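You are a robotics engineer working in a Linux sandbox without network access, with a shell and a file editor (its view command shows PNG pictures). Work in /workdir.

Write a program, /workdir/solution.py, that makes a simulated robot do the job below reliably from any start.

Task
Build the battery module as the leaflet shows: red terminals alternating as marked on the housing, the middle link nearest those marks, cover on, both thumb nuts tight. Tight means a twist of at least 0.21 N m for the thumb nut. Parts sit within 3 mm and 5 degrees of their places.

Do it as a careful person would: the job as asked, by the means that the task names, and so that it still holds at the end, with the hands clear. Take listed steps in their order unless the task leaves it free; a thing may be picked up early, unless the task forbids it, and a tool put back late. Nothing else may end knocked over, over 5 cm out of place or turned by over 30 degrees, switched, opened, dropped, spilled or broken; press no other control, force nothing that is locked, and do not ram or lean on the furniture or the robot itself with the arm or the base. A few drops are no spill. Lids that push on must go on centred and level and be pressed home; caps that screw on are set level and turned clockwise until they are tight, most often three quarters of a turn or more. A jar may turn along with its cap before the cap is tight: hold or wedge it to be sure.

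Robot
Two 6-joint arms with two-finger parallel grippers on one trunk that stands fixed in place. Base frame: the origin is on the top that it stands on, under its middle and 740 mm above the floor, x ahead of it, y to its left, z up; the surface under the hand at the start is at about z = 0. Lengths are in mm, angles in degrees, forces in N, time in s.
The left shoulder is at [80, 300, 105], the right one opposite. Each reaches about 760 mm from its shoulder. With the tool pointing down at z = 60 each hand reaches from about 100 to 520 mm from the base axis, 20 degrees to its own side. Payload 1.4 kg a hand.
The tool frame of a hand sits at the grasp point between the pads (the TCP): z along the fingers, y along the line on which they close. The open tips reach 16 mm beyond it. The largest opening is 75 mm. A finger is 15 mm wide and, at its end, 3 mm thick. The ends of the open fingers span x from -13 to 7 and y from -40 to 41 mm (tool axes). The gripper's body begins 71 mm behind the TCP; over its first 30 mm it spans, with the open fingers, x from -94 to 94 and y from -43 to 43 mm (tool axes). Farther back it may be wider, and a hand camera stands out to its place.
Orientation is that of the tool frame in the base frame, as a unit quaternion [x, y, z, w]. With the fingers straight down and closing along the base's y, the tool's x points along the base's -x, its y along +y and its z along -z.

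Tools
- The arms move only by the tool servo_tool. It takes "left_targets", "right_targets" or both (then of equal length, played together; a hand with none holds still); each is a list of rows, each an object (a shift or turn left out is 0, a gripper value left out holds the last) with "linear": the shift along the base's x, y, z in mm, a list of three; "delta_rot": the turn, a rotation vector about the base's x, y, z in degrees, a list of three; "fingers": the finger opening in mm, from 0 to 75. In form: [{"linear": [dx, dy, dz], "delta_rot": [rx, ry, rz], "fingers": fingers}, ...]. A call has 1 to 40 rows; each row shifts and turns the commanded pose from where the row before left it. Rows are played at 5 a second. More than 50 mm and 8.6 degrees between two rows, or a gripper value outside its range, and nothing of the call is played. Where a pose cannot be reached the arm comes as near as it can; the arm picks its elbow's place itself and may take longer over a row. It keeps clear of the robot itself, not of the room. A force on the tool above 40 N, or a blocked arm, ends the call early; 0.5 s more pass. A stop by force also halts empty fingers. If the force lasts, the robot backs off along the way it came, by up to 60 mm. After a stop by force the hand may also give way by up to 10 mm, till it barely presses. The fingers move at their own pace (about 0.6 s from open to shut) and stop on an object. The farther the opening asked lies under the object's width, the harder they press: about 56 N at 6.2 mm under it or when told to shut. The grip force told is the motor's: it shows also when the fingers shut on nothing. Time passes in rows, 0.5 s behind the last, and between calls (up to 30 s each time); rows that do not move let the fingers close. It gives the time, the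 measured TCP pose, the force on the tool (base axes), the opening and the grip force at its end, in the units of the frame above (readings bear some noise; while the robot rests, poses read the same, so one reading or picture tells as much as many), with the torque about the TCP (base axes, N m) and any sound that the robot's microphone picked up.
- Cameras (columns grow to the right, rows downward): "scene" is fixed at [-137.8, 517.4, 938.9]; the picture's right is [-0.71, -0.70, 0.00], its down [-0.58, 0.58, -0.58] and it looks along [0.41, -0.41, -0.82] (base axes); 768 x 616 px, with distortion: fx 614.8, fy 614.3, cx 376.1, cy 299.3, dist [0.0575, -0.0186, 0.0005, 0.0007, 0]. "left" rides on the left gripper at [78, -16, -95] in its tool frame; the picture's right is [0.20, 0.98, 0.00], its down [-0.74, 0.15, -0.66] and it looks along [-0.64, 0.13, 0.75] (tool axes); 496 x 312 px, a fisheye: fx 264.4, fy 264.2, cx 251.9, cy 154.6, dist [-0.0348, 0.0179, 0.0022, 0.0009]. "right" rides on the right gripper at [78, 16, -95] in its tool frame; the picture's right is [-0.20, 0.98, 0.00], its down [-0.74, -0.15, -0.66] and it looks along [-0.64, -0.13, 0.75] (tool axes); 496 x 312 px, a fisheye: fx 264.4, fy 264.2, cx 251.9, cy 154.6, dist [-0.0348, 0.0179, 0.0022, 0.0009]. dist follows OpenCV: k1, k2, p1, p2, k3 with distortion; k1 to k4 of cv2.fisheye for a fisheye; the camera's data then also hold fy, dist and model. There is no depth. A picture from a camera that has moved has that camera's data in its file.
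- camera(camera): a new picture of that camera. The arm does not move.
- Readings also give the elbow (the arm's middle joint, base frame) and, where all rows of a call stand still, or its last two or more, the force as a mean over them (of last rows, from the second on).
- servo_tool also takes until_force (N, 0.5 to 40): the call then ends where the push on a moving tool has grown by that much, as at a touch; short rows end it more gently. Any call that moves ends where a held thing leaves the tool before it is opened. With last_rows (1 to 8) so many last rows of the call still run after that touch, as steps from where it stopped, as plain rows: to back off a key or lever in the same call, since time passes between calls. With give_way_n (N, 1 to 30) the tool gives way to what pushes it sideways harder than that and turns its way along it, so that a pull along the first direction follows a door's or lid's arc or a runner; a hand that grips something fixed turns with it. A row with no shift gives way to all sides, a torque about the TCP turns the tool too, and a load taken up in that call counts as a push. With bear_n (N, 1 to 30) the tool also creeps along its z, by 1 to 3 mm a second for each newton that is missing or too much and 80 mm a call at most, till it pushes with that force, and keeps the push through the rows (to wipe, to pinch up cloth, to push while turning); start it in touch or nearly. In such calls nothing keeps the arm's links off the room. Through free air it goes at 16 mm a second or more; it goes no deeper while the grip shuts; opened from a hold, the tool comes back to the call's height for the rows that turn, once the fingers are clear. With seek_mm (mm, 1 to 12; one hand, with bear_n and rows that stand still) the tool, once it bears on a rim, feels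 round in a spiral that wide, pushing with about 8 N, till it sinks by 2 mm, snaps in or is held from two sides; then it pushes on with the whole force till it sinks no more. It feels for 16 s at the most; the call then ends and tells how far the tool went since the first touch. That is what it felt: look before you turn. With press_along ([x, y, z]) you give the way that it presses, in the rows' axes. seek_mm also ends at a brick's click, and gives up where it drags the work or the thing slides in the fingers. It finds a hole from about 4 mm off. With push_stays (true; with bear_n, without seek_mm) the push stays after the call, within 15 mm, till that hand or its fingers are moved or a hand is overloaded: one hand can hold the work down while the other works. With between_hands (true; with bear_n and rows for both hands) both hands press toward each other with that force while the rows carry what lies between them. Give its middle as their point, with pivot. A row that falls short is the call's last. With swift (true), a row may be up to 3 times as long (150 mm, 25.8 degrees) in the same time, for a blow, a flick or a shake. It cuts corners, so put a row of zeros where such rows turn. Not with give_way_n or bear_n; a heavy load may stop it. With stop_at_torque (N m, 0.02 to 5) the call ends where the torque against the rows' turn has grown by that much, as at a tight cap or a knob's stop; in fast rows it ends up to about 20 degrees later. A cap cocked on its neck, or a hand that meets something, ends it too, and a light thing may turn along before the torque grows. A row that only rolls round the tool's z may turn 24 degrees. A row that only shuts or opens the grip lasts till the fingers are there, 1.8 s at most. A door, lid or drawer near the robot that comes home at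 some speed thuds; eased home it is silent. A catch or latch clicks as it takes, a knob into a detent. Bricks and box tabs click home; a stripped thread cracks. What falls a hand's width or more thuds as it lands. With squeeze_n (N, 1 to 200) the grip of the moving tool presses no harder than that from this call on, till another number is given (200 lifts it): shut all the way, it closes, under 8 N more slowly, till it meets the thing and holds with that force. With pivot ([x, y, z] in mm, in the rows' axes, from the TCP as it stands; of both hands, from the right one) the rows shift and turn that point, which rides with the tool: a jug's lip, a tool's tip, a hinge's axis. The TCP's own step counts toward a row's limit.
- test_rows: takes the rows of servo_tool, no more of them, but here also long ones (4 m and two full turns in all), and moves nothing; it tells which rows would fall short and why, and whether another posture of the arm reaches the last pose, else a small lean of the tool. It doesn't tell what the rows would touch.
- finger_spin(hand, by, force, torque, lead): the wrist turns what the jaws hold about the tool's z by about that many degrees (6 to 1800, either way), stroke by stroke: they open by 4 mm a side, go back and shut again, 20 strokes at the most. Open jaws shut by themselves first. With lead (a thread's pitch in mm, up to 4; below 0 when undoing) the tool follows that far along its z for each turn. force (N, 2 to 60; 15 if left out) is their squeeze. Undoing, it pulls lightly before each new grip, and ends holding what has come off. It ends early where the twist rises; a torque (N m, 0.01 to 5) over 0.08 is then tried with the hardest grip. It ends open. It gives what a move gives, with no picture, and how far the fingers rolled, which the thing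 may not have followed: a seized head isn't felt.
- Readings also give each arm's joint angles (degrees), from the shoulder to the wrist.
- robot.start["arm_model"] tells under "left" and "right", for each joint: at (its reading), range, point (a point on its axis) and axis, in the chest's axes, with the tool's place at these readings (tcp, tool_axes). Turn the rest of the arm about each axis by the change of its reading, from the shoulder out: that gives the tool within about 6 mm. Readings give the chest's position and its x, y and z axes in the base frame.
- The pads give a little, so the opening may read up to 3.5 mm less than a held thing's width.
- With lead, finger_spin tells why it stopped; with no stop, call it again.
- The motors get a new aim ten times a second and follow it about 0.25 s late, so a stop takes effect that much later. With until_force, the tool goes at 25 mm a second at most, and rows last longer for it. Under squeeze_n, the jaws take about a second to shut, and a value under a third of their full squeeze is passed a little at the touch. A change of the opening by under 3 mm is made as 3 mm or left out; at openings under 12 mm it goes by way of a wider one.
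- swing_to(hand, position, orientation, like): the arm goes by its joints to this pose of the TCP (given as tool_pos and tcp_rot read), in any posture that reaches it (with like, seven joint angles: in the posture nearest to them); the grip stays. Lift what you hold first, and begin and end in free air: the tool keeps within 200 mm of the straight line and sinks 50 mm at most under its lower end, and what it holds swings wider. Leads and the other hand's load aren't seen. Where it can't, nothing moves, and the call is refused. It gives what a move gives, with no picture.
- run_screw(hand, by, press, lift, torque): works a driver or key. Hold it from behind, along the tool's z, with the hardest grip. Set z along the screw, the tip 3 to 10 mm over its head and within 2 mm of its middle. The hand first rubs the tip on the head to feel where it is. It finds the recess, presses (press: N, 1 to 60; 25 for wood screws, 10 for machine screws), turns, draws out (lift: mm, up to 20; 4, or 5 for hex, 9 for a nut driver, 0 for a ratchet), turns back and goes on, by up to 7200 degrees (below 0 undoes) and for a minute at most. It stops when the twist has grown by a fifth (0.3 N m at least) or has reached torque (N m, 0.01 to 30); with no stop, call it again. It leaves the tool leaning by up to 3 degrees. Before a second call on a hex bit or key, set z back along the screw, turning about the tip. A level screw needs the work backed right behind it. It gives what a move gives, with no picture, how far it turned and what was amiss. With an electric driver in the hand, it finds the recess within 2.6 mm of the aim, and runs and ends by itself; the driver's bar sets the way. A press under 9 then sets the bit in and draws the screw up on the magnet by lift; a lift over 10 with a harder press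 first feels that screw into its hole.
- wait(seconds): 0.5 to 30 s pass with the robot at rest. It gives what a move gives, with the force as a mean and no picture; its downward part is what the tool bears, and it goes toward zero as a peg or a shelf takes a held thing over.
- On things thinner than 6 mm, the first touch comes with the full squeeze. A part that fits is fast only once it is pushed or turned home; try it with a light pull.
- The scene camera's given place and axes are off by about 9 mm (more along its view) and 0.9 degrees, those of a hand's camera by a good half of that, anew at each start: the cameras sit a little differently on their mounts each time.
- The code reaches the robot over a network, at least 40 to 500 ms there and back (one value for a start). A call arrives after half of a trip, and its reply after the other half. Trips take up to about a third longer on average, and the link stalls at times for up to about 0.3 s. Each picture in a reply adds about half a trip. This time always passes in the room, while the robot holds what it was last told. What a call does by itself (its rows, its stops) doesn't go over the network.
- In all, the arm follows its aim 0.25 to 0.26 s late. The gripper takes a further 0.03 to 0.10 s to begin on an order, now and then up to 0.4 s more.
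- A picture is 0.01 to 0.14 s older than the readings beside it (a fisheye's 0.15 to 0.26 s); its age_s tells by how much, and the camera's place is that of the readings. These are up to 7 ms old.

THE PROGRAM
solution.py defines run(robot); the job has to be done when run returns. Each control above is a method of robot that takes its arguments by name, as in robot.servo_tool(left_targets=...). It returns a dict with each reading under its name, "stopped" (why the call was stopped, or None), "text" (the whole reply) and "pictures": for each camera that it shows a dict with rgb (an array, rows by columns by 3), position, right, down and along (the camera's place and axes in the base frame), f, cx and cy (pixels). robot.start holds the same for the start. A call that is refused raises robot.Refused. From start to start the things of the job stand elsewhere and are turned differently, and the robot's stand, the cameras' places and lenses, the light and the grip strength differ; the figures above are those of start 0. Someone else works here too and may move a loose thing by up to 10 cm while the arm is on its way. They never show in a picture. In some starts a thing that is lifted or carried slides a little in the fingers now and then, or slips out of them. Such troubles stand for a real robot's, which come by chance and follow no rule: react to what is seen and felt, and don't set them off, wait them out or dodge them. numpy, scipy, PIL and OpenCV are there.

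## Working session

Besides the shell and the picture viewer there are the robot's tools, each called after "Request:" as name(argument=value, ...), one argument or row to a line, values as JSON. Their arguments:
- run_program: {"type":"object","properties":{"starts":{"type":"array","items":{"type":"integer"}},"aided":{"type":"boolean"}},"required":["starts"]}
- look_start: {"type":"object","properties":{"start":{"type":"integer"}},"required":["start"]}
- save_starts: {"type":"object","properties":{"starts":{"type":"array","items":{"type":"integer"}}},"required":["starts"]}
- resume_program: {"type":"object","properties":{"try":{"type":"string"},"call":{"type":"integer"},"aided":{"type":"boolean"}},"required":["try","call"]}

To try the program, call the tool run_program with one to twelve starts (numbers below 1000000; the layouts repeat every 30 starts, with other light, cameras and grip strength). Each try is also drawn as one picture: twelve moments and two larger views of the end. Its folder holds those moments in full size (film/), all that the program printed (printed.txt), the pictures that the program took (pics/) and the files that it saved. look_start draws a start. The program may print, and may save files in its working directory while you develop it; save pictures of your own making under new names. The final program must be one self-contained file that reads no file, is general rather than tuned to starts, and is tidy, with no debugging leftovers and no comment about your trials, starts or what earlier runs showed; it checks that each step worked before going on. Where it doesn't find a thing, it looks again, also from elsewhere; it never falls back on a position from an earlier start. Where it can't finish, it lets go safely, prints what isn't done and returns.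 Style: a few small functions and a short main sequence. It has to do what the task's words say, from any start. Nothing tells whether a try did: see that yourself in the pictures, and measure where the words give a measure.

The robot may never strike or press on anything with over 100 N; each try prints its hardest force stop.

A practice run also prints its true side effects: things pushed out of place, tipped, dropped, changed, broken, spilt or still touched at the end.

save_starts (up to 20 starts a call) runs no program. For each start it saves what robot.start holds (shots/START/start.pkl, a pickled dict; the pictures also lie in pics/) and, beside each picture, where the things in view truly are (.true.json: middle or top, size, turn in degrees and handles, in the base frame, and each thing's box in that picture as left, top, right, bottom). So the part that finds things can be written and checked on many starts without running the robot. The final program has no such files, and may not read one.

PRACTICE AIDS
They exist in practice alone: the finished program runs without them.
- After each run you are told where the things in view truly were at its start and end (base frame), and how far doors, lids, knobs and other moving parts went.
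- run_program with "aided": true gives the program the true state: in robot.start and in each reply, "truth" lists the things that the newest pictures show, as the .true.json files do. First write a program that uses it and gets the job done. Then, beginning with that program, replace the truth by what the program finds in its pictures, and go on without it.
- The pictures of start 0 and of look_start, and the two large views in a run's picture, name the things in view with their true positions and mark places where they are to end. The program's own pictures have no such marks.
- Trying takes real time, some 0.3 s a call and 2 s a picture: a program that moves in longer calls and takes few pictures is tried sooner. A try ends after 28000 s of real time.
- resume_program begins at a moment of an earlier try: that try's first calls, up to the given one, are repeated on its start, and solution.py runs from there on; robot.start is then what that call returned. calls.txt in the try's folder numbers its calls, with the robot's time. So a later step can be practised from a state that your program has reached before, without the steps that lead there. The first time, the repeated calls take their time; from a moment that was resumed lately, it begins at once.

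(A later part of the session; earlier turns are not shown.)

Request:
run_program(
  starts=[150,151,153,154,155,157,160,162,163,164,165,166],
  aided=false,
)

```text
start 150: the program ran to its end; ended at 2241 s after 804 calls; force stops 0; side effects: none; picture: runs/042_start150/film.png
truly, at the start (base frame, mm): small cell middle [134.0, 155.0, 54.0], turned 142.0 degrees; small cell middle [282.0, 525.0, 54.0], turned 6.0 degrees; small cell middle [491.0, 20.0, 54.0], turned -24.0 degrees; small cell middle [347.0, 517.0, 54.0], turned 37.0 degrees; cell separator middle [473.0, -123.0, 55.0], turned -100.0 degrees; cell link middle [175.0, -104.0, 9.0], turned -78.0 degrees; cell separator middle [466.0, -165.0, 55.0], turned -100.0 degrees; cell link middle [218.0, -160.0, 9.0], turned 179.0 degrees; cell separator middle [458.0, -206.0, 55.0], turned -100.0 degrees; cell link middle [266.0, -312.0, 9.0], turned 105.0 degrees; module cover middle [237.0, 210.0, 13.0], turned -79.0 degrees; thumb nut middle [405.0, 307.0, 8.0], turned 102.0 degrees; thumb nut middle [109.0, -101.0, 8.0], turned 172.0 degrees; slotted holder middle [466.0, -165.0, 17.0], turned -100.0 degrees; module housing middle [373.0, 100.0, 77.0], turned -90.0 degrees; leaflet middle [640.0, 11.0, 133.0], turned -90.0 degrees
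truly, at the end (base frame, mm): small cell middle [372.0, 42.0, 70.0], turned 90.0 degrees; small cell middle [372.0, 157.0, 70.0], turned -90.0 degrees; small cell middle [372.0, 81.0, 70.0], turned -90.0 degrees; small cell middle [372.0, 119.0, 70.0], turned 90.0 degrees; cell separator middle [372.0, 138.0, 63.0], turned -90.0 degrees; cell link middle [356.0, 99.0, 123.0], turned -90.0 degrees; cell separator middle [372.0, 99.0, 63.0], turned -90.0 degrees; cell link middle [388.0, 138.0, 123.0], turned -90.0 degrees; cell separator middle [372.0, 62.0, 63.0], turned -90.0 degrees; cell link middle [387.0, 61.0, 123.0], turned -90.0 degrees; module cover middle [372.0, 101.0, 145.0], turned -90.0 degrees; thumb nut middle [373.0, 203.0, 145.0], turned 104.0 degrees; thumb nut middle [373.0, -3.0, 145.0], turned -155.0 degrees; slotted holder middle [466.0, -165.0, 17.0], turned -100.0 degrees; module housing middle [373.0, 100.0, 77.0], turned -90.0 degrees
Mishap: the separator stands otherwise than it seemed
Mishap: the separator stands otherwise than it seemed
Mishap: the separator stands otherwise than it seemed
Mishap: the separator stands otherwise than it seemed
Mishap: the separator stands otherwise than it seemed
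Nut tightened with 0.43 N m
Nut tightened with 0.45 N m
The module is built.

start 151: the program ran to its end; ended at 1983 s after 728 calls; force stops 0; side effects: none; picture: runs/042_start151/film.png
truly, at the start (base frame, mm): small cell middle [471.0, 233.0, 54.0], turned 34.0 degrees; small cell middle [281.0, 514.0, 54.0], turned -113.0 degrees; small cell middle [579.0, 472.0, 54.0], turned -169.0 degrees; small cell middle [299.0, 435.0, 54.0], turned -15.0 degrees; cell separator middle [396.0, 10.0, 55.0], turned -79.0 degrees; cell link middle [147.0, 96.0, 9.0], turned -6.0 degrees; cell separator middle [403.0, -31.0, 55.0], turned -79.0 degrees; cell link middle [321.0, -80.0, 9.0], turned -100.0 degrees; cell separator middle [411.0, -73.0, 55.0], turned -79.0 degrees; cell link middle [168.0, -188.0, 9.0], turned -6.0 degrees; module cover middle [222.0, 310.0, 13.0], turned -84.0 degrees; thumb nut middle [482.0, 332.0, 8.0], turned -31.0 degrees; thumb nut middle [243.0, 102.0, 8.0], turned 27.0 degrees; module housing middle [373.0, 200.0, 77.0], turned -90.0 degrees; leaflet middle [632.0, 209.0, 133.0], turned -91.0 degrees; slotted holder middle [403.0, -31.0, 17.0], turned -79.0 degrees
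truly, at the end (base frame, mm): small cell middle [373.0, 220.0, 70.0], turned 90.0 degrees; small cell middle [373.0, 181.0, 70.0], turned -90.0 degrees; small cell middle [372.0, 144.0, 70.0], turned 90.0 degrees; small cell middle [372.0, 258.0, 70.0], turned -90.0 degrees; cell separator middle [373.0, 201.0, 63.0], turned -90.0 degrees; cell link middle [356.0, 201.0, 123.0], turned 90.0 degrees; cell separator middle [373.0, 238.0, 63.0], turned -90.0 degrees; cell link middle [389.0, 238.0, 123.0], turned -89.0 degrees; cell separator middle [373.0, 162.0, 63.0], turned -90.0 degrees; cell link middle [388.0, 163.0, 123.0], turned 91.0 degrees; module cover middle [372.0, 200.0, 145.0], turned -90.0 degrees; thumb nut middle [373.0, 303.0, 145.0], turned 40.0 degrees; thumb nut middle [373.0, 97.0, 145.0], turned 52.0 degrees; module housing middle [373.0, 200.0, 77.0], turned -90.0 degrees; leaflet middle [632.0, 209.0, 133.0], turned -91.0 degrees
Nut tightened with 0.46 N m
Nut tightened with 0.45 N m
The module is built.

start 153: the program ran to its end; ended at 2089 s after 717 calls; force stops 0; side effects: none; picture: runs/042_start153/film.png
truly, at the start (base frame, mm): small cell middle [432.0, 171.0, 54.0], turned 120.0 degrees; small cell middle [356.0, 209.0, 54.0], turned 167.0 degrees; small cell middle [532.0, 294.0, 54.0], turned 77.0 degrees; small cell middle [460.0, 370.0, 54.0], turned 90.0 degrees; cell separator middle [426.0, -239.0, 55.0], turned -59.0 degrees; cell link middle [117.0, -77.0, 9.0], turned -7.0 degrees; cell separator middle [448.0, -274.0, 55.0], turned -58.0 degrees; cell link middle [310.0, -264.0, 9.0], turned -66.0 degrees; cell separator middle [470.0, -310.0, 55.0], turned -58.0 degrees;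 cell link middle [253.0, -368.0, 9.0], turned -176.0 degrees; module cover middle [230.0, 49.0, 13.0], turned 94.0 degrees; thumb nut middle [226.0, 382.0, 8.0], turned 89.0 degrees; thumb nut middle [228.0, -199.0, 8.0], turned -173.0 degrees; slotted holder middle [448.0, -274.0, 17.0], turned -58.0 degrees; module housing middle [373.0, 0.0, 77.0], turned -90.0 degrees; leaflet middle [637.0, -40.0, 133.0], turned -89.0 degrees
truly, at the end (base frame, mm): small cell middle [373.0, 19.0, 70.0], turned 90.0 degrees; small cell middle [372.0, -19.0, 70.0], turned -90.0 degrees; small cell middle [373.0, -57.0, 70.0], turned 90.0 degrees; small cell middle [373.0, 57.0, 70.0], turned -90.0 degrees; cell separator middle [372.0, -38.0, 63.0], turned -90.0 degrees; cell link middle [389.0, 37.0, 123.0], turned -90.0 degrees; cell separator middle [373.0, 0.0, 63.0], turned -90.0 degrees; cell link middle [356.0, 1.0, 123.0], turned 90.0 degrees; cell separator middle [373.0, 38.0, 63.0], turned -90.0 degrees; cell link middle [388.0, -38.0, 123.0], turned -89.0 degrees; module cover middle [372.0, 0.0, 145.0], turned 90.0 degrees; thumb nut middle [373.0, 103.0, 145.0], turned 11.0 degrees; thumb nut middle [373.0, -103.0, 145.0], turned 161.0 degrees; slotted holder middle [448.0, -274.0, 17.0], turned -58.0 degrees; module housing middle [373.0, 0.0, 77.0], turned -90.0 degrees
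Mishap: the cover is no longer where it was
Nut tightened with 0.45 N m
Nut tightened with 0.42 N m
The module is built.

start 154: the program ran to its end; ended at 2181 s after 778 calls; force stops 0; side effects: none; picture: runs/042_start154/film.png
truly, at the start (base frame, mm): small cell middle [354.0, 231.0, 54.0], turned -13.0 degrees; small cell middle [494.0, 268.0, 54.0], turned 94.0 degrees; small cell middle [171.0, 115.0, 54.0], turned 118.0 degrees; small cell middle [544.0, 365.0, 54.0], turned -161.0 degrees; cell separator middle [456.0, -229.0, 55.0], turned -78.0 degrees; cell link middle [79.0, -79.0, 9.0], turned -161.0 degrees; cell separator middle [465.0, -270.0, 55.0], turned -78.0 degrees; cell link middle [318.0, -294.0, 9.0], turned 89.0 degrees; cell separator middle [474.0, -311.0, 55.0], turned -78.0 degrees; cell link middle [192.0, -377.0, 9.0], turned -22.0 degrees; module cover middle [258.0, -11.0, 13.0], turned -91.0 degrees; thumb nut middle [499.0, 146.0, 8.0], turned 162.0 degrees; thumb nut middle [145.0, -132.0, 8.0], turned -169.0 degrees; slotted holder middle [465.0, -270.0, 17.0], turned -78.0 degrees; module housing middle [373.0, 0.0, 77.0], turned -90.0 degrees; leaflet middle [646.0, -6.0, 133.0], turned -88.0 degrees
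truly, at the end (base frame, mm): small cell middle [373.0, 58.0, 70.0], turned -90.0 degrees; small cell middle [373.0, -18.0, 70.0], turned -90.0 degrees; small cell middle [373.0, -57.0, 70.0], turned 90.0 degrees; small cell middle [373.0, 20.0, 70.0], turned 90.0 degrees; cell separator middle [372.0, -37.0, 63.0], turned -90.0 degrees; cell link middle [388.0, 38.0, 123.0], turned -90.0 degrees; cell separator middle [372.0, 0.0, 63.0], turned -90.0 degrees; cell link middle [356.0, 0.0, 123.0], turned 90.0 degrees; cell separator middle [373.0, 38.0, 63.0], turned -90.0 degrees; cell link middle [388.0, -37.0, 123.0], turned 90.0 degrees; module cover middle [373.0, 1.0, 145.0], turned -90.0 degrees; thumb nut middle [373.0, 103.0, 145.0], turned 165.0 degrees; thumb nut middle [373.0, -103.0, 145.0], turned -136.0 degrees; slotted holder middle [465.0, -270.0, 17.0], turned -78.0 degrees
Mishap: the link is no longer where it was
Nut tightened with 0.43 N m
Nut tightened with 0.47 N m
The module is built.

start 155: the program ran to its end; ended at 1910 s after 718 calls; force stops 0; side effects: none; picture: runs/042_start155/film.png
truly, at the start (base frame, mm): small cell middle [469.0, -32.0, 54.0], turned -149.0 degrees; small cell middle [289.0, 316.0, 54.0], turned 78.0 degrees; small cell middle [593.0, 164.0, 54.0], turned 21.0 degrees; small cell middle [54.0, 118.0, 54.0], turned 18.0 degrees; cell separator middle [455.0, -308.0, 55.0], turned -76.0 degrees; cell link middle [248.0, -344.0, 9.0], turned 83.0 degrees; cell separator middle [465.0, -348.0, 55.0], turned -76.0 degrees; cell link middle [345.0, -400.0, 9.0], turned -112.0 degrees; cell separator middle [475.0, -389.0, 55.0], turned -76.0 degrees; cell link middle [219.0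, -500.0, 9.0], turned -83.0 degrees; module cover middle [242.0, -156.0, 13.0], turned 86.0 degrees; thumb nut middle [332.0, 216.0, 8.0], turned -45.0 degrees; thumb nut middle [118.0, -84.0, 8.0], turned 119.0 degrees; slotted holder middle [465.0, -348.0, 17.0], turned -76.0 degrees; module housing middle [373.0, -100.0, 77.0], turned -90.0 degrees; leaflet middle [631.0, -92.0, 133.0], turned -90.0 degrees
truly, at the end (base frame, mm): small cell middle [373.0, -43.0, 70.0], turned -91.0 degrees; small cell middle [373.0, -156.0, 70.0], turned 90.0 degrees; small cell middle [373.0, -81.0, 70.0], turned 90.0 degrees; small cell middle [372.0, -119.0, 70.0], turned -90.0 degrees; cell separator middle [372.0, -138.0, 63.0], turned -90.0 degrees; cell link middle [357.0, -100.0, 123.0], turned -91.0 degrees; cell separator middle [372.0, -99.0, 63.0], turned -90.0 degrees; cell link middle [388.0, -137.0, 123.0], turned -89.0 degrees; cell separator middle [372.0, -62.0, 63.0], turned -90.0 degrees; cell link middle [389.0, -62.0, 123.0], turned 90.0 degrees; module cover middle [372.0, -100.0, 145.0], turned 90.0 degrees; thumb nut middle [373.0, 3.0, 145.0], turned -52.0 degrees; thumb nut middle [373.0, -203.0, 145.0], turned 109.0 degrees; slotted holder middle [465.0, -348.0, 17.0], turned -76.0 degrees; module housing middle [373.0, -100.0, 77.0], turned -90.0 degrees
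Nut tightened with 0.43 N m
Nut tightened with 0.43 N m
The module is built.

start 157: the program ran to its end; ended at 2302 s after 827 calls; force stops 0; side effects: none; picture: runs/042_start157/film.png
truly, at the start (base frame, mm): small cell middle [423.0, 432.0, 54.0], turned 179.0 degrees; small cell middle [465.0, 315.0, 54.0], turned -152.0 degrees; small cell middle [311.0, 526.0, 54.0], turned -98.0 degrees; small cell middle [258.0, 405.0, 54.0], turned -115.0 degrees; cell separator middle [462.0, -52.0, 55.0], turned -91.0 degrees; cell link middle [124.0, 106.0, 9.0], turned 139.0 degrees; cell separator middle [461.0, -94.0, 55.0], turned -91.0 degrees; cell link middle [184.0, 34.0, 9.0], turned -30.0 degrees; cell separator middle [461.0, -136.0, 55.0], turned -91.0 degrees; cell link middle [137.0, -105.0, 9.0], turned 38.0 degrees; module cover middle [255.0, 248.0, 13.0], turned -92.0 degrees; thumb nut middle [458.0, 198.0, 8.0], turned -124.0 degrees; thumb nut middle [384.0, 8.0, 8.0], turned 57.0 degrees; module housing middle [373.0, 200.0, 77.0], turned -90.0 degrees; leaflet middle [630.0, 256.0, 133.0], turned -96.0 degrees; slotted holder middle [461.0, -94.0, 17.0], turned -91.0 degrees
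truly, at the end (base frame, mm): small cell middle [373.0, 219.0, 70.0], turned 90.0 degrees; small cell middle [373.0, 143.0, 70.0], turned 90.0 degrees; small cell middle [373.0, 257.0, 70.0], turned -90.0 degrees; small cell middle [373.0, 181.0, 70.0], turned -90.0 degrees; cell separator middle [373.0, 201.0, 63.0], turned -90.0 degrees; cell link middle [389.0, 239.0, 123.0], turned -90.0 degrees; cell separator middle [373.0, 239.0, 63.0], turned -90.0 degrees; cell link middle [389.0, 162.0, 123.0], turned 91.0 degrees; cell separator middle [373.0, 162.0, 63.0], turned -90.0 degrees; cell link middle [357.0, 200.0, 123.0], turned 89.0 degrees; module cover middle [374.0, 200.0, 145.0], turned -90.0 degrees; thumb nut middle [373.0, 97.0, 145.0], turned -35.0 degrees; thumb nut middle [373.0, 303.0, 145.0], turned 61.0 degrees; module housing middle [373.0, 200.0, 77.0], turned -90.0 degrees; leaflet middle [630.0, 256.0, 133.0], turned -96.0 degrees; slotted holder middle [461.0, -94.0, 17.0], turned -91.0 degrees
Nut tightened with 0.50 N m
Nut tightened with 0.41 N m
The module is built.

start 160: the program ran to its end; ended at 1858 s after 662 calls; force stops 0; side effects: none; picture: runs/042_start160/film.png
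truly, at the start (base frame, mm): small cell middle [186.0, 122.0, 54.0], turned 11.0 degrees; small cell middle [254.0, 187.0, 54.0], turned -167.0 degrees; small cell middle [485.0, -169.0, 54.0], turned 61.0 degrees; small cell middle [131.0, 147.0, 54.0], turned -1.0 degrees; cell separator middle [459.0, -273.0, 55.0], turned -78.0 degrees; cell link middle [248.0, -205.0, 9.0], turned 131.0 degrees; cell separator middle [467.0, -315.0, 55.0], turned -78.0 degrees; cell link middle [185.0, -332.0, 9.0], turned -91.0 degrees; cell separator middle [476.0, -356.0, 55.0], turned -78.0 degrees; cell link middle [222.0, -516.0, 9.0], turned 176.0 degrees; module cover middle [112.0, -65.0, 13.0], turned -81.0 degrees; thumb nut middle [359.0, 160.0, 8.0], turned -122.0 degrees; thumb nut middle [327.0, 104.0, 8.0], turned 38.0 degrees; slotted holder middle [467.0, -315.0, 17.0], turned -78.0 degrees; module housing middle [373.0, -100.0, 77.0], turned -90.0 degrees; leaflet middle [639.0, -117.0, 133.0], turned -92.0 degrees
truly, at the end (base frame, mm): small cell middle [372.0, -119.0, 70.0], turned -90.0 degrees; small cell middle [372.0, -81.0, 70.0], turned 90.0 degrees; small cell middle [372.0, -157.0, 70.0], turned 90.0 degrees; small cell middle [372.0, -43.0, 70.0], turned -90.0 degrees; cell separator middle [373.0, -137.0, 63.0], turned -90.0 degrees; cell link middle [387.0, -62.0, 123.0], turned -91.0 degrees; cell separator middle [373.0, -100.0, 63.0], turned -90.0 degrees; cell link middle [355.0, -101.0, 123.0], turned 91.0 degrees; cell separator middle [372.0, -62.0, 63.0], turned -90.0 degrees; cell link middle [388.0, -138.0, 123.0], turned -91.0 degrees; module cover middle [373.0, -99.0, 145.0], turned -90.0 degrees; thumb nut middle [373.0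, 3.0, 145.0], turned -119.0 degrees; thumb nut middle [373.0, -203.0, 145.0], turned 8.0 degrees; slotted holder middle [467.0, -315.0, 17.0], turned -78.0 degrees; module housing middle [373.0, -100.0, 77.0], turned -90.0 degrees
Nut tightened with 0.49 N m
Nut tightened with 0.43 N m
The module is built.

start 162: the program ran to its end; ended at 2153 s after 787 calls; force stops 0; side effects: none; picture: runs/042_start162/film.png
truly, at the start (base frame, mm): small cell middle [488.0, 163.0, 54.0], turned -107.0 degrees; small cell middle [130.0, 131.0, 54.0], turned 176.0 degrees; small cell middle [267.0, 369.0, 54.0], turned -94.0 degrees; small cell middle [274.0, 295.0, 54.0], turned -6.0 degrees; cell separator middle [470.0, -112.0, 55.0], turned -102.0 degrees; cell link middle [270.0, -188.0, 9.0], turned -124.0 degrees; cell separator middle [461.0, -153.0, 55.0], turned -102.0 degrees; cell link middle [363.0, -109.0, 9.0], turned -149.0 degrees; cell separator middle [452.0, -195.0, 55.0], turned -102.0 degrees; cell link middle [193.0, -208.0, 9.0], turned -23.0 degrees; module cover middle [256.0, 27.0, 13.0], turned -90.0 degrees; thumb nut middle [204.0, 401.0, 8.0], turned 3.0 degrees; thumb nut middle [168.0, -11.0, 8.0], turned 64.0 degrees; slotted holder middle [461.0, -153.0, 17.0], turned -102.0 degrees; module housing middle [373.0, 100.0, 77.0], turned -90.0 degrees; leaflet middle [643.0, 100.0, 133.0], turned -93.0 degrees
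truly, at the end (base frame, mm): small cell middle [372.0, 158.0, 70.0], turned -90.0 degrees; small cell middle [372.0, 43.0, 70.0], turned 90.0 degrees; small cell middle [373.0, 119.0, 70.0], turned 90.0 degrees; small cell middle [373.0, 81.0, 70.0], turned -90.0 degrees; cell separator middle [373.0, 139.0, 63.0], turned -90.0 degrees; cell link middle [389.0, 62.0, 123.0], turned -91.0 degrees; cell separator middle [373.0, 100.0, 63.0], turned -90.0 degrees; cell link middle [356.0, 100.0, 123.0], turned -90.0 degrees; cell separator middle [373.0, 62.0, 63.0], turned -90.0 degrees; cell link middle [389.0, 139.0, 123.0], turned 90.0 degrees; module cover middle [372.0, 101.0, 145.0], turned -90.0 degrees; thumb nut middle [373.0, 203.0, 145.0], turned -68.0 degrees; thumb nut middle [373.0, -3.0, 145.0], turned 108.0 degrees; slotted holder middle [461.0, -154.0, 17.0], turned -102.0 degrees; module housing middle [373.0, 100.0, 77.0], turned -90.0 degrees
Mishap: the link is not square between the fingers
Nut tightened with 0.44 N m
Nut tightened with 0.48 N m
The module is built.

start 163: the program ran to its end; ended at 1936 s after 716 calls; force stops 0; side effects: none; picture: runs/042_start163/film.png
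truly, at the start (base frame, mm): small cell middle [486.0, 40.0, 54.0], turned 96.0 degrees; small cell middle [426.0, 130.0, 54.0], turned 147.0 degrees; small cell middle [179.0, 72.0, 54.0], turned -103.0 degrees; small cell middle [469.0, 260.0, 54.0], turned -32.0 degrees; cell separator middle [409.0, -326.0, 55.0], turned -76.0 degrees; cell link middle [254.0, -326.0, 9.0], turned 103.0 degrees; cell separator middle [419.0, -369.0, 55.0], turned -76.0 degrees; cell link middle [272.0, -406.0, 9.0], turned -103.0 degrees; cell separator middle [430.0, -409.0, 55.0], turned -76.0 degrees; cell link middle [175.0, -437.0, 9.0], turned 166.0 degrees; module cover middle [143.0, -107.0, 13.0], turned -84.0 degrees; thumb nut middle [260.0, 92.0, 8.0], turned -93.0 degrees; thumb nut middle [282.0, -76.0, 8.0], turned 178.0 degrees; slotted holder middle [419.0, -369.0, 17.0], turned -76.0 degrees; module housing middle [373.0, -100.0, 77.0], turned -90.0 degrees; leaflet middle [647.0, -59.0, 133.0], turned -89.0 degrees
truly, at the end (base frame, mm): small cell middle [372.0, -157.0, 70.0], turned 90.0 degrees; small cell middle [373.0, -81.0, 70.0], turned 91.0 degrees; small cell middle [373.0, -119.0, 70.0], turned -90.0 degrees; small cell middle [373.0, -42.0, 70.0], turned -90.0 degrees; cell separator middle [373.0, -62.0, 63.0], turned -90.0 degrees; cell link middle [358.0, -99.0, 123.0], turned -90.0 degrees; cell separator middle [372.0, -100.0, 63.0], turned -90.0 degrees; cell link middle [390.0, -61.0, 123.0], turned 90.0 degrees; cell separator middle [373.0, -138.0, 63.0], turned -90.0 degrees; cell link middle [388.0, -137.0, 123.0], turned -91.0 degrees; module cover middle [373.0, -99.0, 145.0], turned -90.0 degrees; thumb nut middle [373.0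, 3.0, 145.0], turned -74.0 degrees; thumb nut middle [373.0, -203.0, 145.0], turned -148.0 degrees; slotted holder middle [419.0, -369.0, 17.0], turned -76.0 degrees; module housing middle [373.0, -100.0, 77.0], turned -90.0 degrees
Nut tightened with 0.41 N m
Nut tightened with 0.42 N m
The module is built.

start 164: the program ran to its end; ended at 2072 s after 689 calls; force stops 0; side effects: none; picture: runs/042_start164/film.png
truly, at the start (base frame, mm): small cell middle [442.0, 15.0, 54.0], turned 81.0 degrees; small cell middle [421.0, 214.0, 54.0], turned -90.0 degrees; small cell middle [339.0, 337.0, 54.0], turned -1.0 degrees; small cell middle [245.0, 314.0, 54.0], turned -15.0 degrees; cell separator middle [282.0, -218.0, 55.0], turned -58.0 degrees; cell link middle [194.0, -195.0, 9.0], turned 73.0 degrees; cell separator middle [304.0, -254.0, 55.0], turned -58.0 degrees; cell link middle [435.0, -60.0, 9.0], turned -122.0 degrees; cell separator middle [327.0, -289.0, 55.0], turned -58.0 degrees; cell link middle [285.0, -417.0, 9.0], turned 157.0 degrees; module cover middle [193.0, 3.0, 13.0], turned -90.0 degrees; thumb nut middle [251.0, 226.0, 8.0], turned 18.0 degrees; thumb nut middle [107.0, -34.0, 8.0], turned 39.0 degrees; slotted holder middle [304.0, -254.0, 17.0], turned -58.0 degrees; module housing middle [323.0, 0.0, 77.0], turned -90.0 degrees; leaflet middle [588.0, -23.0, 133.0], turned -89.0 degrees
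truly, at the end (base frame, mm): small cell middle [323.0, -57.0, 70.0], turned 90.0 degrees; small cell middle [323.0, 57.0, 70.0], turned -90.0 degrees; small cell middle [323.0, -19.0, 70.0], turned -90.0 degrees; small cell middle [323.0, 19.0, 70.0], turned 89.0 degrees; cell separator middle [322.0, -37.0, 63.0], turned -90.0 degrees; cell link middle [338.0, 39.0, 123.0], turned 89.0 degrees; cell separator middle [322.0, 0.0, 63.0], turned -90.0 degrees; cell link middle [339.0, -39.0, 123.0], turned -90.0 degrees; cell separator middle [323.0, 38.0, 63.0], turned -90.0 degrees; cell link middle [306.0, 1.0, 123.0], turned -89.0 degrees; module cover middle [322.0, 1.0, 145.0], turned -90.0 degrees; thumb nut middle [323.0, 103.0, 145.0], turned -24.0 degrees; thumb nut middle [323.0, -103.0, 145.0], turned 13.0 degrees; slotted holder middle [304.0, -254.0, 17.0], turned -58.0 degrees; module housing middle [323.0, 0.0, 77.0], turned -90.0 degrees
Nut tightened with 0.46 N m
Nut tightened with 0.44 N m
The module is built.

start 165: the program ran to its end; ended at 2122 s after 717 calls; force stops 0; side effects: none; picture: runs/042_start165/film.png
truly, at the start (base frame, mm): small cell middle [492.0, 62.0, 54.0], turned -103.0 degrees; small cell middle [404.0, 365.0, 54.0], turned -42.0 degrees; small cell middle [219.0, 294.0, 54.0], turned -7.0 degrees; small cell middle [330.0, 197.0, 54.0], turned 80.0 degrees; cell separator middle [451.0, -217.0, 55.0], turned -116.0 degrees; cell link middle [221.0, -187.0, 9.0], turned -179.0 degrees; cell separator middle [432.0, -255.0, 55.0], turned -116.0 degrees; cell link middle [287.0, -288.0, 9.0], turned -108.0 degrees; cell separator middle [414.0, -292.0, 55.0], turned -116.0 degrees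; cell link middle [198.0, -362.0, 9.0], turned -115.0 degrees; module cover middle [158.0, 49.0, 13.0], turned 65.0 degrees; thumb nut middle [484.0, 150.0, 8.0], turned -87.0 degrees; thumb nut middle [137.0, -153.0, 8.0], turned 11.0 degrees; slotted holder middle [432.0, -255.0, 17.0], turned -116.0 degrees; module housing middle [373.0, 0.0, 77.0], turned -90.0 degrees; leaflet middle [646.0, 2.0, 133.0], turned -90.0 degrees
truly, at the end (base frame, mm): small cell middle [373.0, -19.0, 70.0], turned -90.0 degrees; small cell middle [373.0, 57.0, 70.0], turned -90.0 degrees; small cell middle [373.0, -57.0, 70.0], turned 90.0 degrees; small cell middle [373.0, 19.0, 70.0], turned 90.0 degrees; cell separator middle [373.0, 38.0, 63.0], turned -90.0 degrees; cell link middle [388.0, -38.0, 123.0], turned -90.0 degrees; cell separator middle [372.0, 1.0, 63.0], turned -90.0 degrees; cell link middle [390.0, 38.0, 123.0], turned -91.0 degrees; cell separator middle [372.0, -38.0, 63.0], turned -90.0 degrees; cell link middle [357.0, 0.0, 123.0], turned 91.0 degrees; module cover middle [373.0, 1.0, 145.0], turned 90.0 degrees; thumb nut middle [373.0, 103.0, 145.0], turned -68.0 degrees; thumb nut middle [373.0, -103.0, 145.0], turned 28.0 degrees; slotted holder middle [432.0, -255.0, 17.0], turned -116.0 degrees
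Nut tightened with 0.42 N m
Nut tightened with 0.43 N m
The module is built.

start 166: the program ran to its end; ended at 2277 s after 838 calls; force stops 0; side effects: none; picture: runs/042_start166/film.png
truly, at the start (base frame, mm): small cell middle [490.0, 86.0, 54.0], turned -63.0 degrees; small cell middle [456.0, 346.0, 54.0], turned 128.0 degrees; small cell middle [348.0, 326.0, 54.0], turned -138.0 degrees; small cell middle [227.0, 390.0, 54.0], turned 116.0 degrees; cell separator middle [418.0, -116.0, 55.0], turned -61.0 degrees; cell link middle [153.0, 6.0, 9.0], turned 83.0 degrees; cell separator middle [439.0, -153.0, 55.0], turned -61.0 degrees; cell link middle [269.0, -76.0, 9.0], turned 53.0 degrees; cell separator middle [459.0, -190.0, 55.0], turned -61.0 degrees; cell link middle [181.0, -197.0, 9.0], turned 76.0 degrees; module cover middle [155.0, 125.0, 13.0], turned 164.0 degrees; thumb nut middle [202.0, 308.0, 8.0], turned -14.0 degrees; thumb nut middle [244.0, 17.0, 8.0], turned -176.0 degrees; slotted holder middle [439.0, -153.0, 17.0], turned -61.0 degrees; module housing middle [373.0, 100.0, 77.0], turned -90.0 degrees; leaflet middle [642.0, 100.0, 133.0], turned -90.0 degrees
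truly, at the end (base frame, mm): small cell middle [373.0, 157.0, 70.0], turned -90.0 degrees; small cell middle [372.0, 43.0, 70.0], turned 90.0 degrees; small cell middle [373.0, 119.0, 70.0], turned 90.0 degrees; small cell middle [373.0, 81.0, 70.0], turned -90.0 degrees; cell separator middle [372.0, 62.0, 63.0], turned -90.0 degrees; cell link middle [356.0, 100.0, 123.0], turned 90.0 degrees; cell separator middle [373.0, 99.0, 63.0], turned -90.0 degrees; cell link middle [389.0, 138.0, 123.0], turned 90.0 degrees; cell separator middle [373.0, 137.0, 63.0], turned -90.0 degrees; cell link middle [387.0, 62.0, 123.0], turned 89.0 degrees; module cover middle [372.0, 101.0, 145.0], turned -90.0 degrees; thumb nut middle [373.0, 203.0, 145.0], turned 47.0 degrees; thumb nut middle [373.0, -3.0, 145.0], turned -176.0 degrees; slotted holder middle [439.0, -153.0, 17.0], turned -61.0 degrees; module housing middle [373.0, 100.0, 77.0], turned -90.0 degrees
Mishap: the separator stands otherwise than it seemed
Mishap: the separator stands otherwise than it seemed
Mishap: the separator stands otherwise than it seemed
Mishap: the separator stands otherwise than it seemed
Mishap: the separator stands otherwise than it seemed
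Mishap: the separator stands otherwise than it seemed
Mishap: the separator stands otherwise than it seemed
Mishap: the cover stands otherwise than it seemed
Nut tightened with 0.43 N m
Nut tightened with 0.45 N m
The module is built.
```

```bash
cd /workdir; ls runs | tail -30; cmp solution.py dev/final_042.py && echo same; cat runs/042_start150/printed.txt; echo ----; cat runs/042_start166/printed.txt
```

```text
038_start84
038_start88
038_start89
038_start92
039_start92
040_start92
041_start122
041_start126
041_start128
041_start131
041_start137
041_start140
041_start141
041_start142
041_start144
041_start148
041_start149
041_start92
042_start150
042_start151
042_start153
042_start154
042_start155
042_start157
042_start160
042_start162
042_start163
042_start164
042_start165
042_start166
same
Mishap: the separator stands otherwise than it seemed
Mishap: the separator stands otherwise than it seemed
Mishap: the separator stands otherwise than it seemed
Mishap: the separator stands otherwise than it seemed
Mishap: the separator stands otherwise than it seemed
Nut tightened with 0.43 N m
Nut tightened with 0.45 N m
The module is built.
----
Mishap: the separator stands otherwise than it seemed
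Mishap: the separator stands otherwise than it seemed
Mishap: the separator stands otherwise than it seemed
Mishap: the separator stands otherwise than it seemed
Mishap: the separator stands otherwise than it seemed
Mishap: the separator stands otherwise than it seemed
Mishap: the separator stands otherwise than it seemed
Mishap: the cover stands otherwise than it seemed
Nut tightened with 0.43 N m
Nut tightened with 0.45 N m
The module is built.
```

```bash
cd /workdir; cat src/i_work.py
```

```text
# ---------------------------------------------------------------- handling parts

# How freely each part sits in the module, and in the holder.
PLAY = {'housing': (0, 0, 0, 0, 0, 0), 'separator': (.5, 1, 0, .7, 1.5, .7), 'cell': (.7, .9, 0, .3, .3, 1),
        'link': (1, 1, 0, 0, 0, 2), 'cover': (1.2, 1.2, 0, 0, 0, .6), 'nut': (.3, .3, 1, 0, 0, 0)}


def park(bench, arm):
    """Takes a hand away from the module."""
    with contextlib.suppress(Trouble):
        bench.travel(arm, arm.solve(shift(*arm.base[:2, 3]) @ turn(2, 25 * arm.sign) @ shift(215, 0, 220) @ aim(0, 25)))


def approach(bench, arm, tool):
    """Takes the working hand to this pose; if its way is barred, the other arm first goes aside."""
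    arm.anchor()
    try:
        bench.travel(arm, arm.solve(tool))
    except Barred:
        park(bench, arm.other)
        bench.travel(arm, arm.solve(tool))


def locate(bench, arm, part, reach, enough, afresh=False):
    """Looks at a loose part from close by and anchors the hand to it.

    If a fresh look agrees poorly, the part may have any turn; after a mishap it may also lie in any way.
    """
    checkpoint(bench, 'loc')
    first, group = bench.look(arm), bench.group(part)
    others, view, body = bench.besides(*group), copy.copy(first), next(bodies(group))
    found = [(pinpoint([view], body, others, reach, 1.2, afresh), view, body)]
    for count, body in enumerate(bodies(group, part.mishaps) if afresh else ()):
        if count or found[0][0] < .55:
            view = copy.copy(first)
            found.append((match([view], body, others, 18 if count else 32) - .05, view, body))
    quality, view, body = max(found, key=lambda each: each[0])
    note('locate', part.kind, quality, inv(group[0].pose) @ body.pose @ body.rest, inv(arm.tool() @ arm.mount) @ view.pose, *(q for q, _, _ in found))
    show('loc', [view], [body], others + [body])
    if quality < enough:
        bench.lose(part)
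        raise Trouble(f'the {part.kind} is no longer where it was')
    change = apart(group[0].pose, body.pose @ body.rest)
    move_together(group, body.pose @ body.rest)
    if (change > (20, 7)).any():
        raise Moved(f'the {part.kind} stands otherwise than it seemed')
    arm.anchor(view)


def pick(bench, arm, part, hold):
    """Takes a loose part and lifts it clear."""
    if clearance(arm, arm.angles[None], bench.things, hold.opening)[0][0] > 5:
        arm.set_fingers(hold.opening)
    approach(bench, arm, grasp(hold, part.pose) @ shift(z=-hold.back))
    if abs(arm.opening - hold.opening) > 2:
        arm.set_fingers(hold.opening)
    locate(bench, arm, part, 16, .33, afresh=True)
    arm.settle(grasp(hold, part.pose) @ shift(z=-24), 3)
    locate(bench, arm, part, 8, .16)
    arm.settle(grasp(hold, part.pose) @ shift(z=-7), 1.5)
    arm.settle(grasp(hold, part.pose), 1.6)
    arm.set_fingers(0)
    note('gripped', arm.opening, arm.squeeze, inv(grasp(hold, part.pose)) @ arm.tool())
    if not max(hold.width - 3.8, 1.5) < arm.opening < hold.width + (.8 if hold.width > 50 else 3):
        bench.lose(part)
        raise Trouble(f'the {part.kind} is not square between the fingers')
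    arm.load, arm.hold, arm.grip = part, hold, inv(hold.pose)
    arm.follow(arm.line(shift(z=lift(part.kind, hold)) @ arm.tool(), 8))
    arm.anchor()


def measure(bench, arm, part, doubt, plane, reaches):
    """Fits the module and then a part to the views from both hands; returns the part's agreement.

    The part is sought in a plane through the tool or the seat, first close by and then more widely.
    """
    def guess(reach):
        scan(views, part, others, reach, [0], 25, plane)
        results = fit(views, module + [part], others + [part], doubts, (6, 4, 3, 2, 2))
        note('measure', part.kind, agreement(results, part), [tuple(np.round(results[v, t]).astype(int).tolist()) for v in views for t in (part, module[0])])
        return agreement(results, part) - np.max(reach) / 600

    checkpoint(bench, 'mea')
    views, others = [bench.look(arm), bench.look(arm.other)], bench.besides(part)
    module = [thing for thing in bench.module() if thing is not part]
    for thing in module:
        thing.pose = thing.seat
    doubts = {part: doubt, **{thing: PLAY[thing.kind] for thing in module}, **dict.fromkeys(views, CAMERA_DOUBT)}
    before = views[0].pose
    fit(views, module, others + [part], doubts, (10, 8, 5, 3))
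    if arm.load:
        part.pose = views[0].pose @ inv(before) @ part.pose
    worth = best_guess(views + module + [part], guess, reaches)
    show('mea', views, module + [part], others + [part])
    for view in views:
        view.arm.anchor(view)
    return worth


def line_up(bench, arm, goal):
    """Brings the held part near the goal and corrects till the cameras show it there; False if they miss it.

    Between the flat fingers a part may slide, but it can only turn about the line on which they close.
    """
    part, pinched = arm.load, inv(arm.hold.pose)
    closing = abs(arm.hold.pose[:3, 1])
    for attempt in range(4):
        arm.settle(goal @ inv(arm.grip), 1 if attempt else 2.5)
        slide = (arm.grip @ arm.hold.pose @ PINCH - PINCH)[:3, 3] * (1, 0, 1)
        part.pose = arm.tool() @ shift(*slide) @ pinched
        if measure(bench, arm, part, np.r_[3 - 2.2 * closing, .15 + closing], arm.tool() @ turn(0, 90), (4, 24)) < .27:
            return False
        arm.grip = inv(arm.tool()) @ part.pose
        miss = to_step(inv(goal) @ part.pose)
        note('miss', miss, arm.grip @ arm.hold.pose)
        if norm(miss[:2]) < 3 and norm(miss[3:]) < 2:
            break
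    return True


def hover(bench, arm, goal):
    if not line_up(bench, arm, goal):
        raise Trouble(f'the {arm.load.kind} does not show in the hand')


def lower(arm, place, height):
    """Takes the held part toward that height over a place; returns the height at which it stays."""
    arm.follow(arm.line(shift(z=height) @ place @ inv(arm.grip), 4), shake=8, touching=True)
    note('lowered', height, inv(place) @ arm.load.pose, arm.force)
    return arm.load.pose[2, 3] - place[2, 3]


def over_terminals(bench, seat):
    """A link's seat, moved to where the cells under it were last seen within their pockets."""
    cells, ends = [thing for thing in bench.module() if thing.kind == 'cell'], []
    for end in carry(seat, [(-PITCH / 2, 0, 0), (PITCH / 2, 0, 0)]):
        cell = min(cells, key=lambda each: norm(each.seat[:3, 3] - end))
        ends.append(carry(cell.pose @ inv(cell.seat), end)[0])
    x, y, _ = ends[1] - ends[0]
    return shift(*np.mean(ends, axis=0)) @ turn(2, np.degrees(np.arctan2(y, x)))


def rub(arm, place, height, radii):
    """Like lower, but slides the part twice round the place, in a spiral from one radius to another."""
    circling = turn(2, np.arange(0, 721, 45))[:, :2, 0] * np.linspace(*radii, 17)[:, None]
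    arm.follow(arm.solve(np.array([shift(x, y, height) @ place @ inv(arm.grip) for x, y in circling])), touching=True)
    note('rubbed', height, inv(place) @ arm.load.pose, arm.force)
    return arm.load.pose[2, 3] - place[2, 3]


def feel(bench, arm, seat):
    """Taps the held part down at spots round its seat and rubs it about; yields the spots at which it enters.

    The spots spread along the line of sight, where the part's place is least sure.
    """
    def beneath():
        return shift(*(part.pose - spot)[:2, 3]) @ spot

    part = arm.load
    height, (surely, likely) = STAGES[part.kind][-1], ENTERED[part.kind]
    for tap in range(8):
        if tap % 2 == 0:
            hover(bench, arm, shift(z=height) @ seat)
            middle = over_terminals(bench, seat) if part.kind == 'link' else seat
        x, y, _ = carry(turn(2, 137.5 * tap), (np.sqrt(tap), 0, 0))[0]
        spot = shift(*carry(turn(2, yaw(arm.tool() @ turn(2, 90)) + 90), (1.5 * x, .7 * y, 0))[0]) @ middle
        arm.settle(shift(z=height - 3) @ spot @ inv(arm.grip), 1 if tap else .7)
        note('tap', tap, inv(seat) @ arm.load.pose, inv(seat) @ middle)
        reached = lower(arm, spot, height - 20)
        for radii in itertools.pairwise((1.5, 2.5, 3.5, 4.5, 5.5)):
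            if reached > surely:
                reached = rub(arm, spot, height - 15, radii)
            if surely < reached < likely:
                reached = lower(arm, beneath(), height - 20)
        if reached <= surely and apart(spot, beneath())[0] < 5.5:
            yield beneath()
    raise Trouble(f'the {part.kind} does not go into its place')


def stroke(arm, place, first, last, touching=True, **options):
    """Turns the hand from one clockwise angle to another about the axis of a nut at this place."""
    angles = np.linspace(first, last, int(abs(last - first) / 7.2) + 2)
    arm.follow(arm.solve(place @ turn(2, -angles) @ inv(arm.grip)), touching=touching, **options)


def start_thread(bench, arm, seat):
    """Sets the held nut on its stud and turns it till it resists a light pull; returns its place."""
    for spot in feel(bench, arm, seat):
        height = arm.load.pose[2, 3] - spot[2, 3]
        with contextlib.suppress(Trouble):
            stroke(arm, shift(z=height - 3) @ spot, 0, STROKE)
        turned, free = spot @ turn(2, yaw(inv(spot) @ arm.load.pose)), False
        with contextlib.suppress(Trouble):
            free = lower(arm, turned, height + 11) > height + 5
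            lower(arm, turned, height + 11 * free)
        if not free:
            return shift(z=height) @ spot


def run_down(arm, place, drag, wary):
    """One stroke with a light grip; returns the twist that it took, or None if the nut resists."""
    arm.set_fingers(0, 20)
    for first, last in itertools.pairwise(np.linspace(0, STROKE, 4 if wary else 2)):
        try:
            stroke(arm, place, first, last, stop_at_torque=.13 if wary else .4)
        except Trouble:
            return None
        note('part', inv(place) @ arm.load.pose, arm.twist, arm.opening)
        if arm.twist > drag + .14 or apart(place, arm.load.pose)[0] > 7:
            return None
    return arm.twist


def turn_home(arm, place, drag):
    """One stroke with a hard grip, in small steps; returns the torque if the nut has become tight."""
    arm.set_fingers(0)
    torques = [0]
    for angle in range(0, STROKE - 2, 3):
        stroke(arm, place, angle, angle + 3)
        torques.append(arm.twist - drag)
        note('step', angle, inv(place) @ arm.load.pose, arm.twist, arm.opening)
        if torques[-1] > TIGHT and sum(torques[-2:]) > 1.5 * TIGHT:
            return torques[-1]
    return None


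def tighten(arm, hold, start):
    """Runs the nut down, stroke by stroke, and turns it tight; returns whether it got tight."""
    twists = [.1]
    for count in range(1, 45):
        place = shift(z=-min(count * STROKE / 360 * THREAD, 6)) @ start
        with contextlib.suppress(Trouble):
            arm.set_fingers(hold.width + 14)
            stroke(arm, place, -yaw(inv(place) @ arm.load.pose), 0, shake=6, touching=False)
            if apart(place, arm.load.pose)[0] > 3:
                arm.settle(place @ inv(arm.grip), 2)
            note('back', inv(place) @ arm.load.pose)
            if twists[-1] is not None:
                twists.append(run_down(arm, place, np.median(twists), wary=count > 14))
                note('stroke', count, inv(place) @ arm.load.pose, arm.twist, arm.opening)
            else:
                twists.pop()
                if torque := turn_home(arm, place, np.median(twists)):
                    print(f'Nut tightened with {torque:.2f} N m')
                    return True
        if arm.opening < 5:
            break
    return False


def ease_off(arm, hold):
    """Barely opens the hand and raises it over the terminals, between which its fingers would wedge."""
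    arm.load = None
    arm.set_fingers(hold.width + 4.5)
    with contextlib.suppress(Trouble):
        arm.follow(arm.line(shift(z=7) @ arm.tool(), 3), touching=True)


def let_go(arm, hold):
    """Opens the hand a little and draws it back along its fingers or, failing that, upward."""
    arm.load = None
    arm.set_fingers(hold.width + 10)
    for goal in arm.tool() @ shift(z=-hold.back), shift(z=hold.back) @ arm.tool():
        with contextlib.suppress(Trouble):
            return arm.follow(arm.line(goal, 8))


def check_seat(bench, arm, part, seat):
    """Looks whether a part that has left the hand sits in its seat; returns whether it is seen there at all."""
    for watcher in None, arm.other, arm:
        if watcher:
            with contextlib.suppress(Trouble):
                bench.face(watcher, carry(seat, part.model.skin), 130 + part.model.radius)
        part.pose = seat
        seen = measure(bench, arm, part, np.array([2, 2, 3, 2, 2, 2]), seat @ turn(0, 90), [(0, 4), (0, 40)]) > .3
        note('placed', seen, inv(seat) @ part.pose)
        if seen and (apart(seat, part.pose) < (3, 4)).all():
            part.seat = seat
            break
    return seen


def insert(bench, arm, hold, seat):
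    """Puts the held part into its seat in the module."""
    part = arm.load
    approach(bench, arm, shift(z=STAGES[part.kind][0] + SPARE) @ seat @ inv(arm.grip))
    watch(bench, arm, part, hold, seat)
    for above in STAGES[part.kind][:-1]:
        hover(bench, arm, shift(z=above) @ seat)
    if part.kind == 'nut':
        tight = tighten(arm, hold, start_thread(bench, arm, seat))
    else:
        tight = False
        lower(arm, next(feel(bench, arm, seat)), hold.drop or -3)
    if part.kind == 'link':
        ease_off(arm, hold)
    let_go(arm, hold)
    if not check_seat(bench, arm, part, seat) and not tight:
        bench.lose(part)
        raise Trouble(f'the {part.kind} does not show in its place')
    if part.kind == 'nut' and (part.seat is None or not tight):
        part.seat = seat
        bench.faults.append('a nut is not tight on the cover')


def set_down(bench, arm, hold, spot):
    """Puts the held part on the bench; after a mishap it has to be looked for there."""
    part = arm.load
    approach(bench, arm, shift(z=35) @ spot @ inv(arm.grip))
    watch(bench, arm, part, hold, spot)
    line_up(bench, arm, shift(z=22) @ spot)
    lower(arm, spot, -3)
    let_go(arm, hold)
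    part.pose = spot
    if part.mishaps:
        bench.lose(part)


def watch(bench, arm, part, hold, goal, take=None):
    """Sends the other arm to where it sees the part arrive at the goal and is out of the way.

    With the hold to take it, the part is still to be fetched.
    """
    lined_up = shift(z=STAGES[part.kind][-1]) @ goal
    plan = [*arm.solve(stops(part.kind, hold, goal, in_module(goal))), arm.solve(lined_up @ hold.pose)]
    if take:
        first = arm.solve(stops(part.kind, take, part.pose))
        plan = [first[2], *np.linspace(first[0], plan[0], 6)[:-1], *plan]
    own = carry(lined_up, part.model.skin)
    around = np.vstack([carry(thing.pose, thing.model.skin) for thing in bench.module()])
    around = around[np.argsort(norm(around - own.mean(0), axis=1))[:len(around) // 2]] if in_module(goal) else own
    points = np.vstack([each[RANDOM.choice(len(each), 80)] for each in (own, around)])
    bench.face(arm.other, points, 130 + part.model.radius, plan)


def withdraw(bench, arm):
    """Takes the hand out of a tight place, a load upward and empty fingers backward; False if it sticks."""
    for _ in range(6):
        if clearance(arm, arm.angles[None], bench.besides(arm.load), arm.opening, arm.load)[0][0] > 12:
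            break
        start = arm.tool()
        for goal in [shift(z=20) @ start, start @ shift(z=-20)][::1 if arm.load else -1]:
            with contextlib.suppress(Trouble):
                arm.follow(arm.line(goal, 8), touching=True)
                if apart(start, arm.tool())[0] < 6:
                    return False
                break
    return True


def back_off(bench, arm, hold):
    """Frees a hand after a step that went wrong: it lifts what it still holds, or opens and draws back."""
    park(bench, arm.other)
    with contextlib.suppress(Trouble):
        arm.send([{}])
    if not (arm.load and max(hold.width - 6, 1.5) < arm.opening < hold.width + 5 and withdraw(bench, arm)):
        arm.load = None
        if arm.squeeze > 3:
            arm.set_fingers(min(arm.opening + 12, 75))
        withdraw(bench, arm)
    with contextlib.suppress(Trouble):
        arm.follow([arm.angles] * 2, shake=8)


def account_for(bench, move):
    """Settles what has become of a part that left the hand too soon: it is at its seat, or it is lost."""
    near = in_module(move.goal) and norm((move.part.pose - move.goal)[:2, 3]) < 20 and move.part.kind != 'nut'
    if not (near and check_seat(bench, move.arm, move.part, move.goal)):
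        bench.lose(move.part)


def carry_out(bench, move):
    """Makes a move.

    A part that is still in the hand after a mishap is offered again, then put aside, at last lowered where it is.
    """
    arm, part = move.arm, move.part
    note('MOVE', move.part.kind, move.arm.side, move.take.key, move.take.back, move.take.skew, move.take.lean, move.leave.drop, move.score, move.part.pose, move.goal)
    for attempt in range(6):
        try:
            if attempt == 0:
                watch(bench, arm, part, move.leave, move.goal, move.take)
                pick(bench, arm, part, move.take)
            if attempt > (3 if part.kind == 'separator' else 1):
                move = put_aside(bench, move)
            return (insert if in_module(move.goal) else set_down)(bench, arm, move.leave, move.goal)
        except Trouble as trouble:
            print(f'Mishap: {trouble}')
            note('MISHAP', trouble)
            part.mishaps.append((arm, move.take.key, 1 if isinstance(trouble, Moved) else 4))
            checkpoint(bench, 'mis')
            carried = arm.load
            back_off(bench, arm, move.take)
            if not arm.load:
                return account_for(bench, move) if carried else None
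    with contextlib.suppress(Trouble):
        arm.follow(arm.line(shift(z=-part.pose[2, 3]) @ arm.tool(), 4), touching=True, until_force=10)
    let_go(arm, move.take)
    bench.lose(part)


def make_way(bench, kind):
    """Shifts parts of later steps that would be hard to take once the parts of this kind are in."""
    for later in list(SEATS)[list(SEATS).index(kind) + 1:]:
        for part in bench.loose(later):
            if move := rescue(bench, part):
                carry_out(bench, move)
                search(bench)


def assemble(bench, kind):
    """Brings all parts of a kind into their seats."""
    for _ in range(3 * len(SEATS[kind]) + 18):
        carry_out(bench, next_move(bench, kind, open_seats(bench, kind)))
        search(bench)
        checkpoint(bench)
        if not open_seats(bench, kind):
            return
    raise Trouble(f'not every {kind} gets into its place')
```

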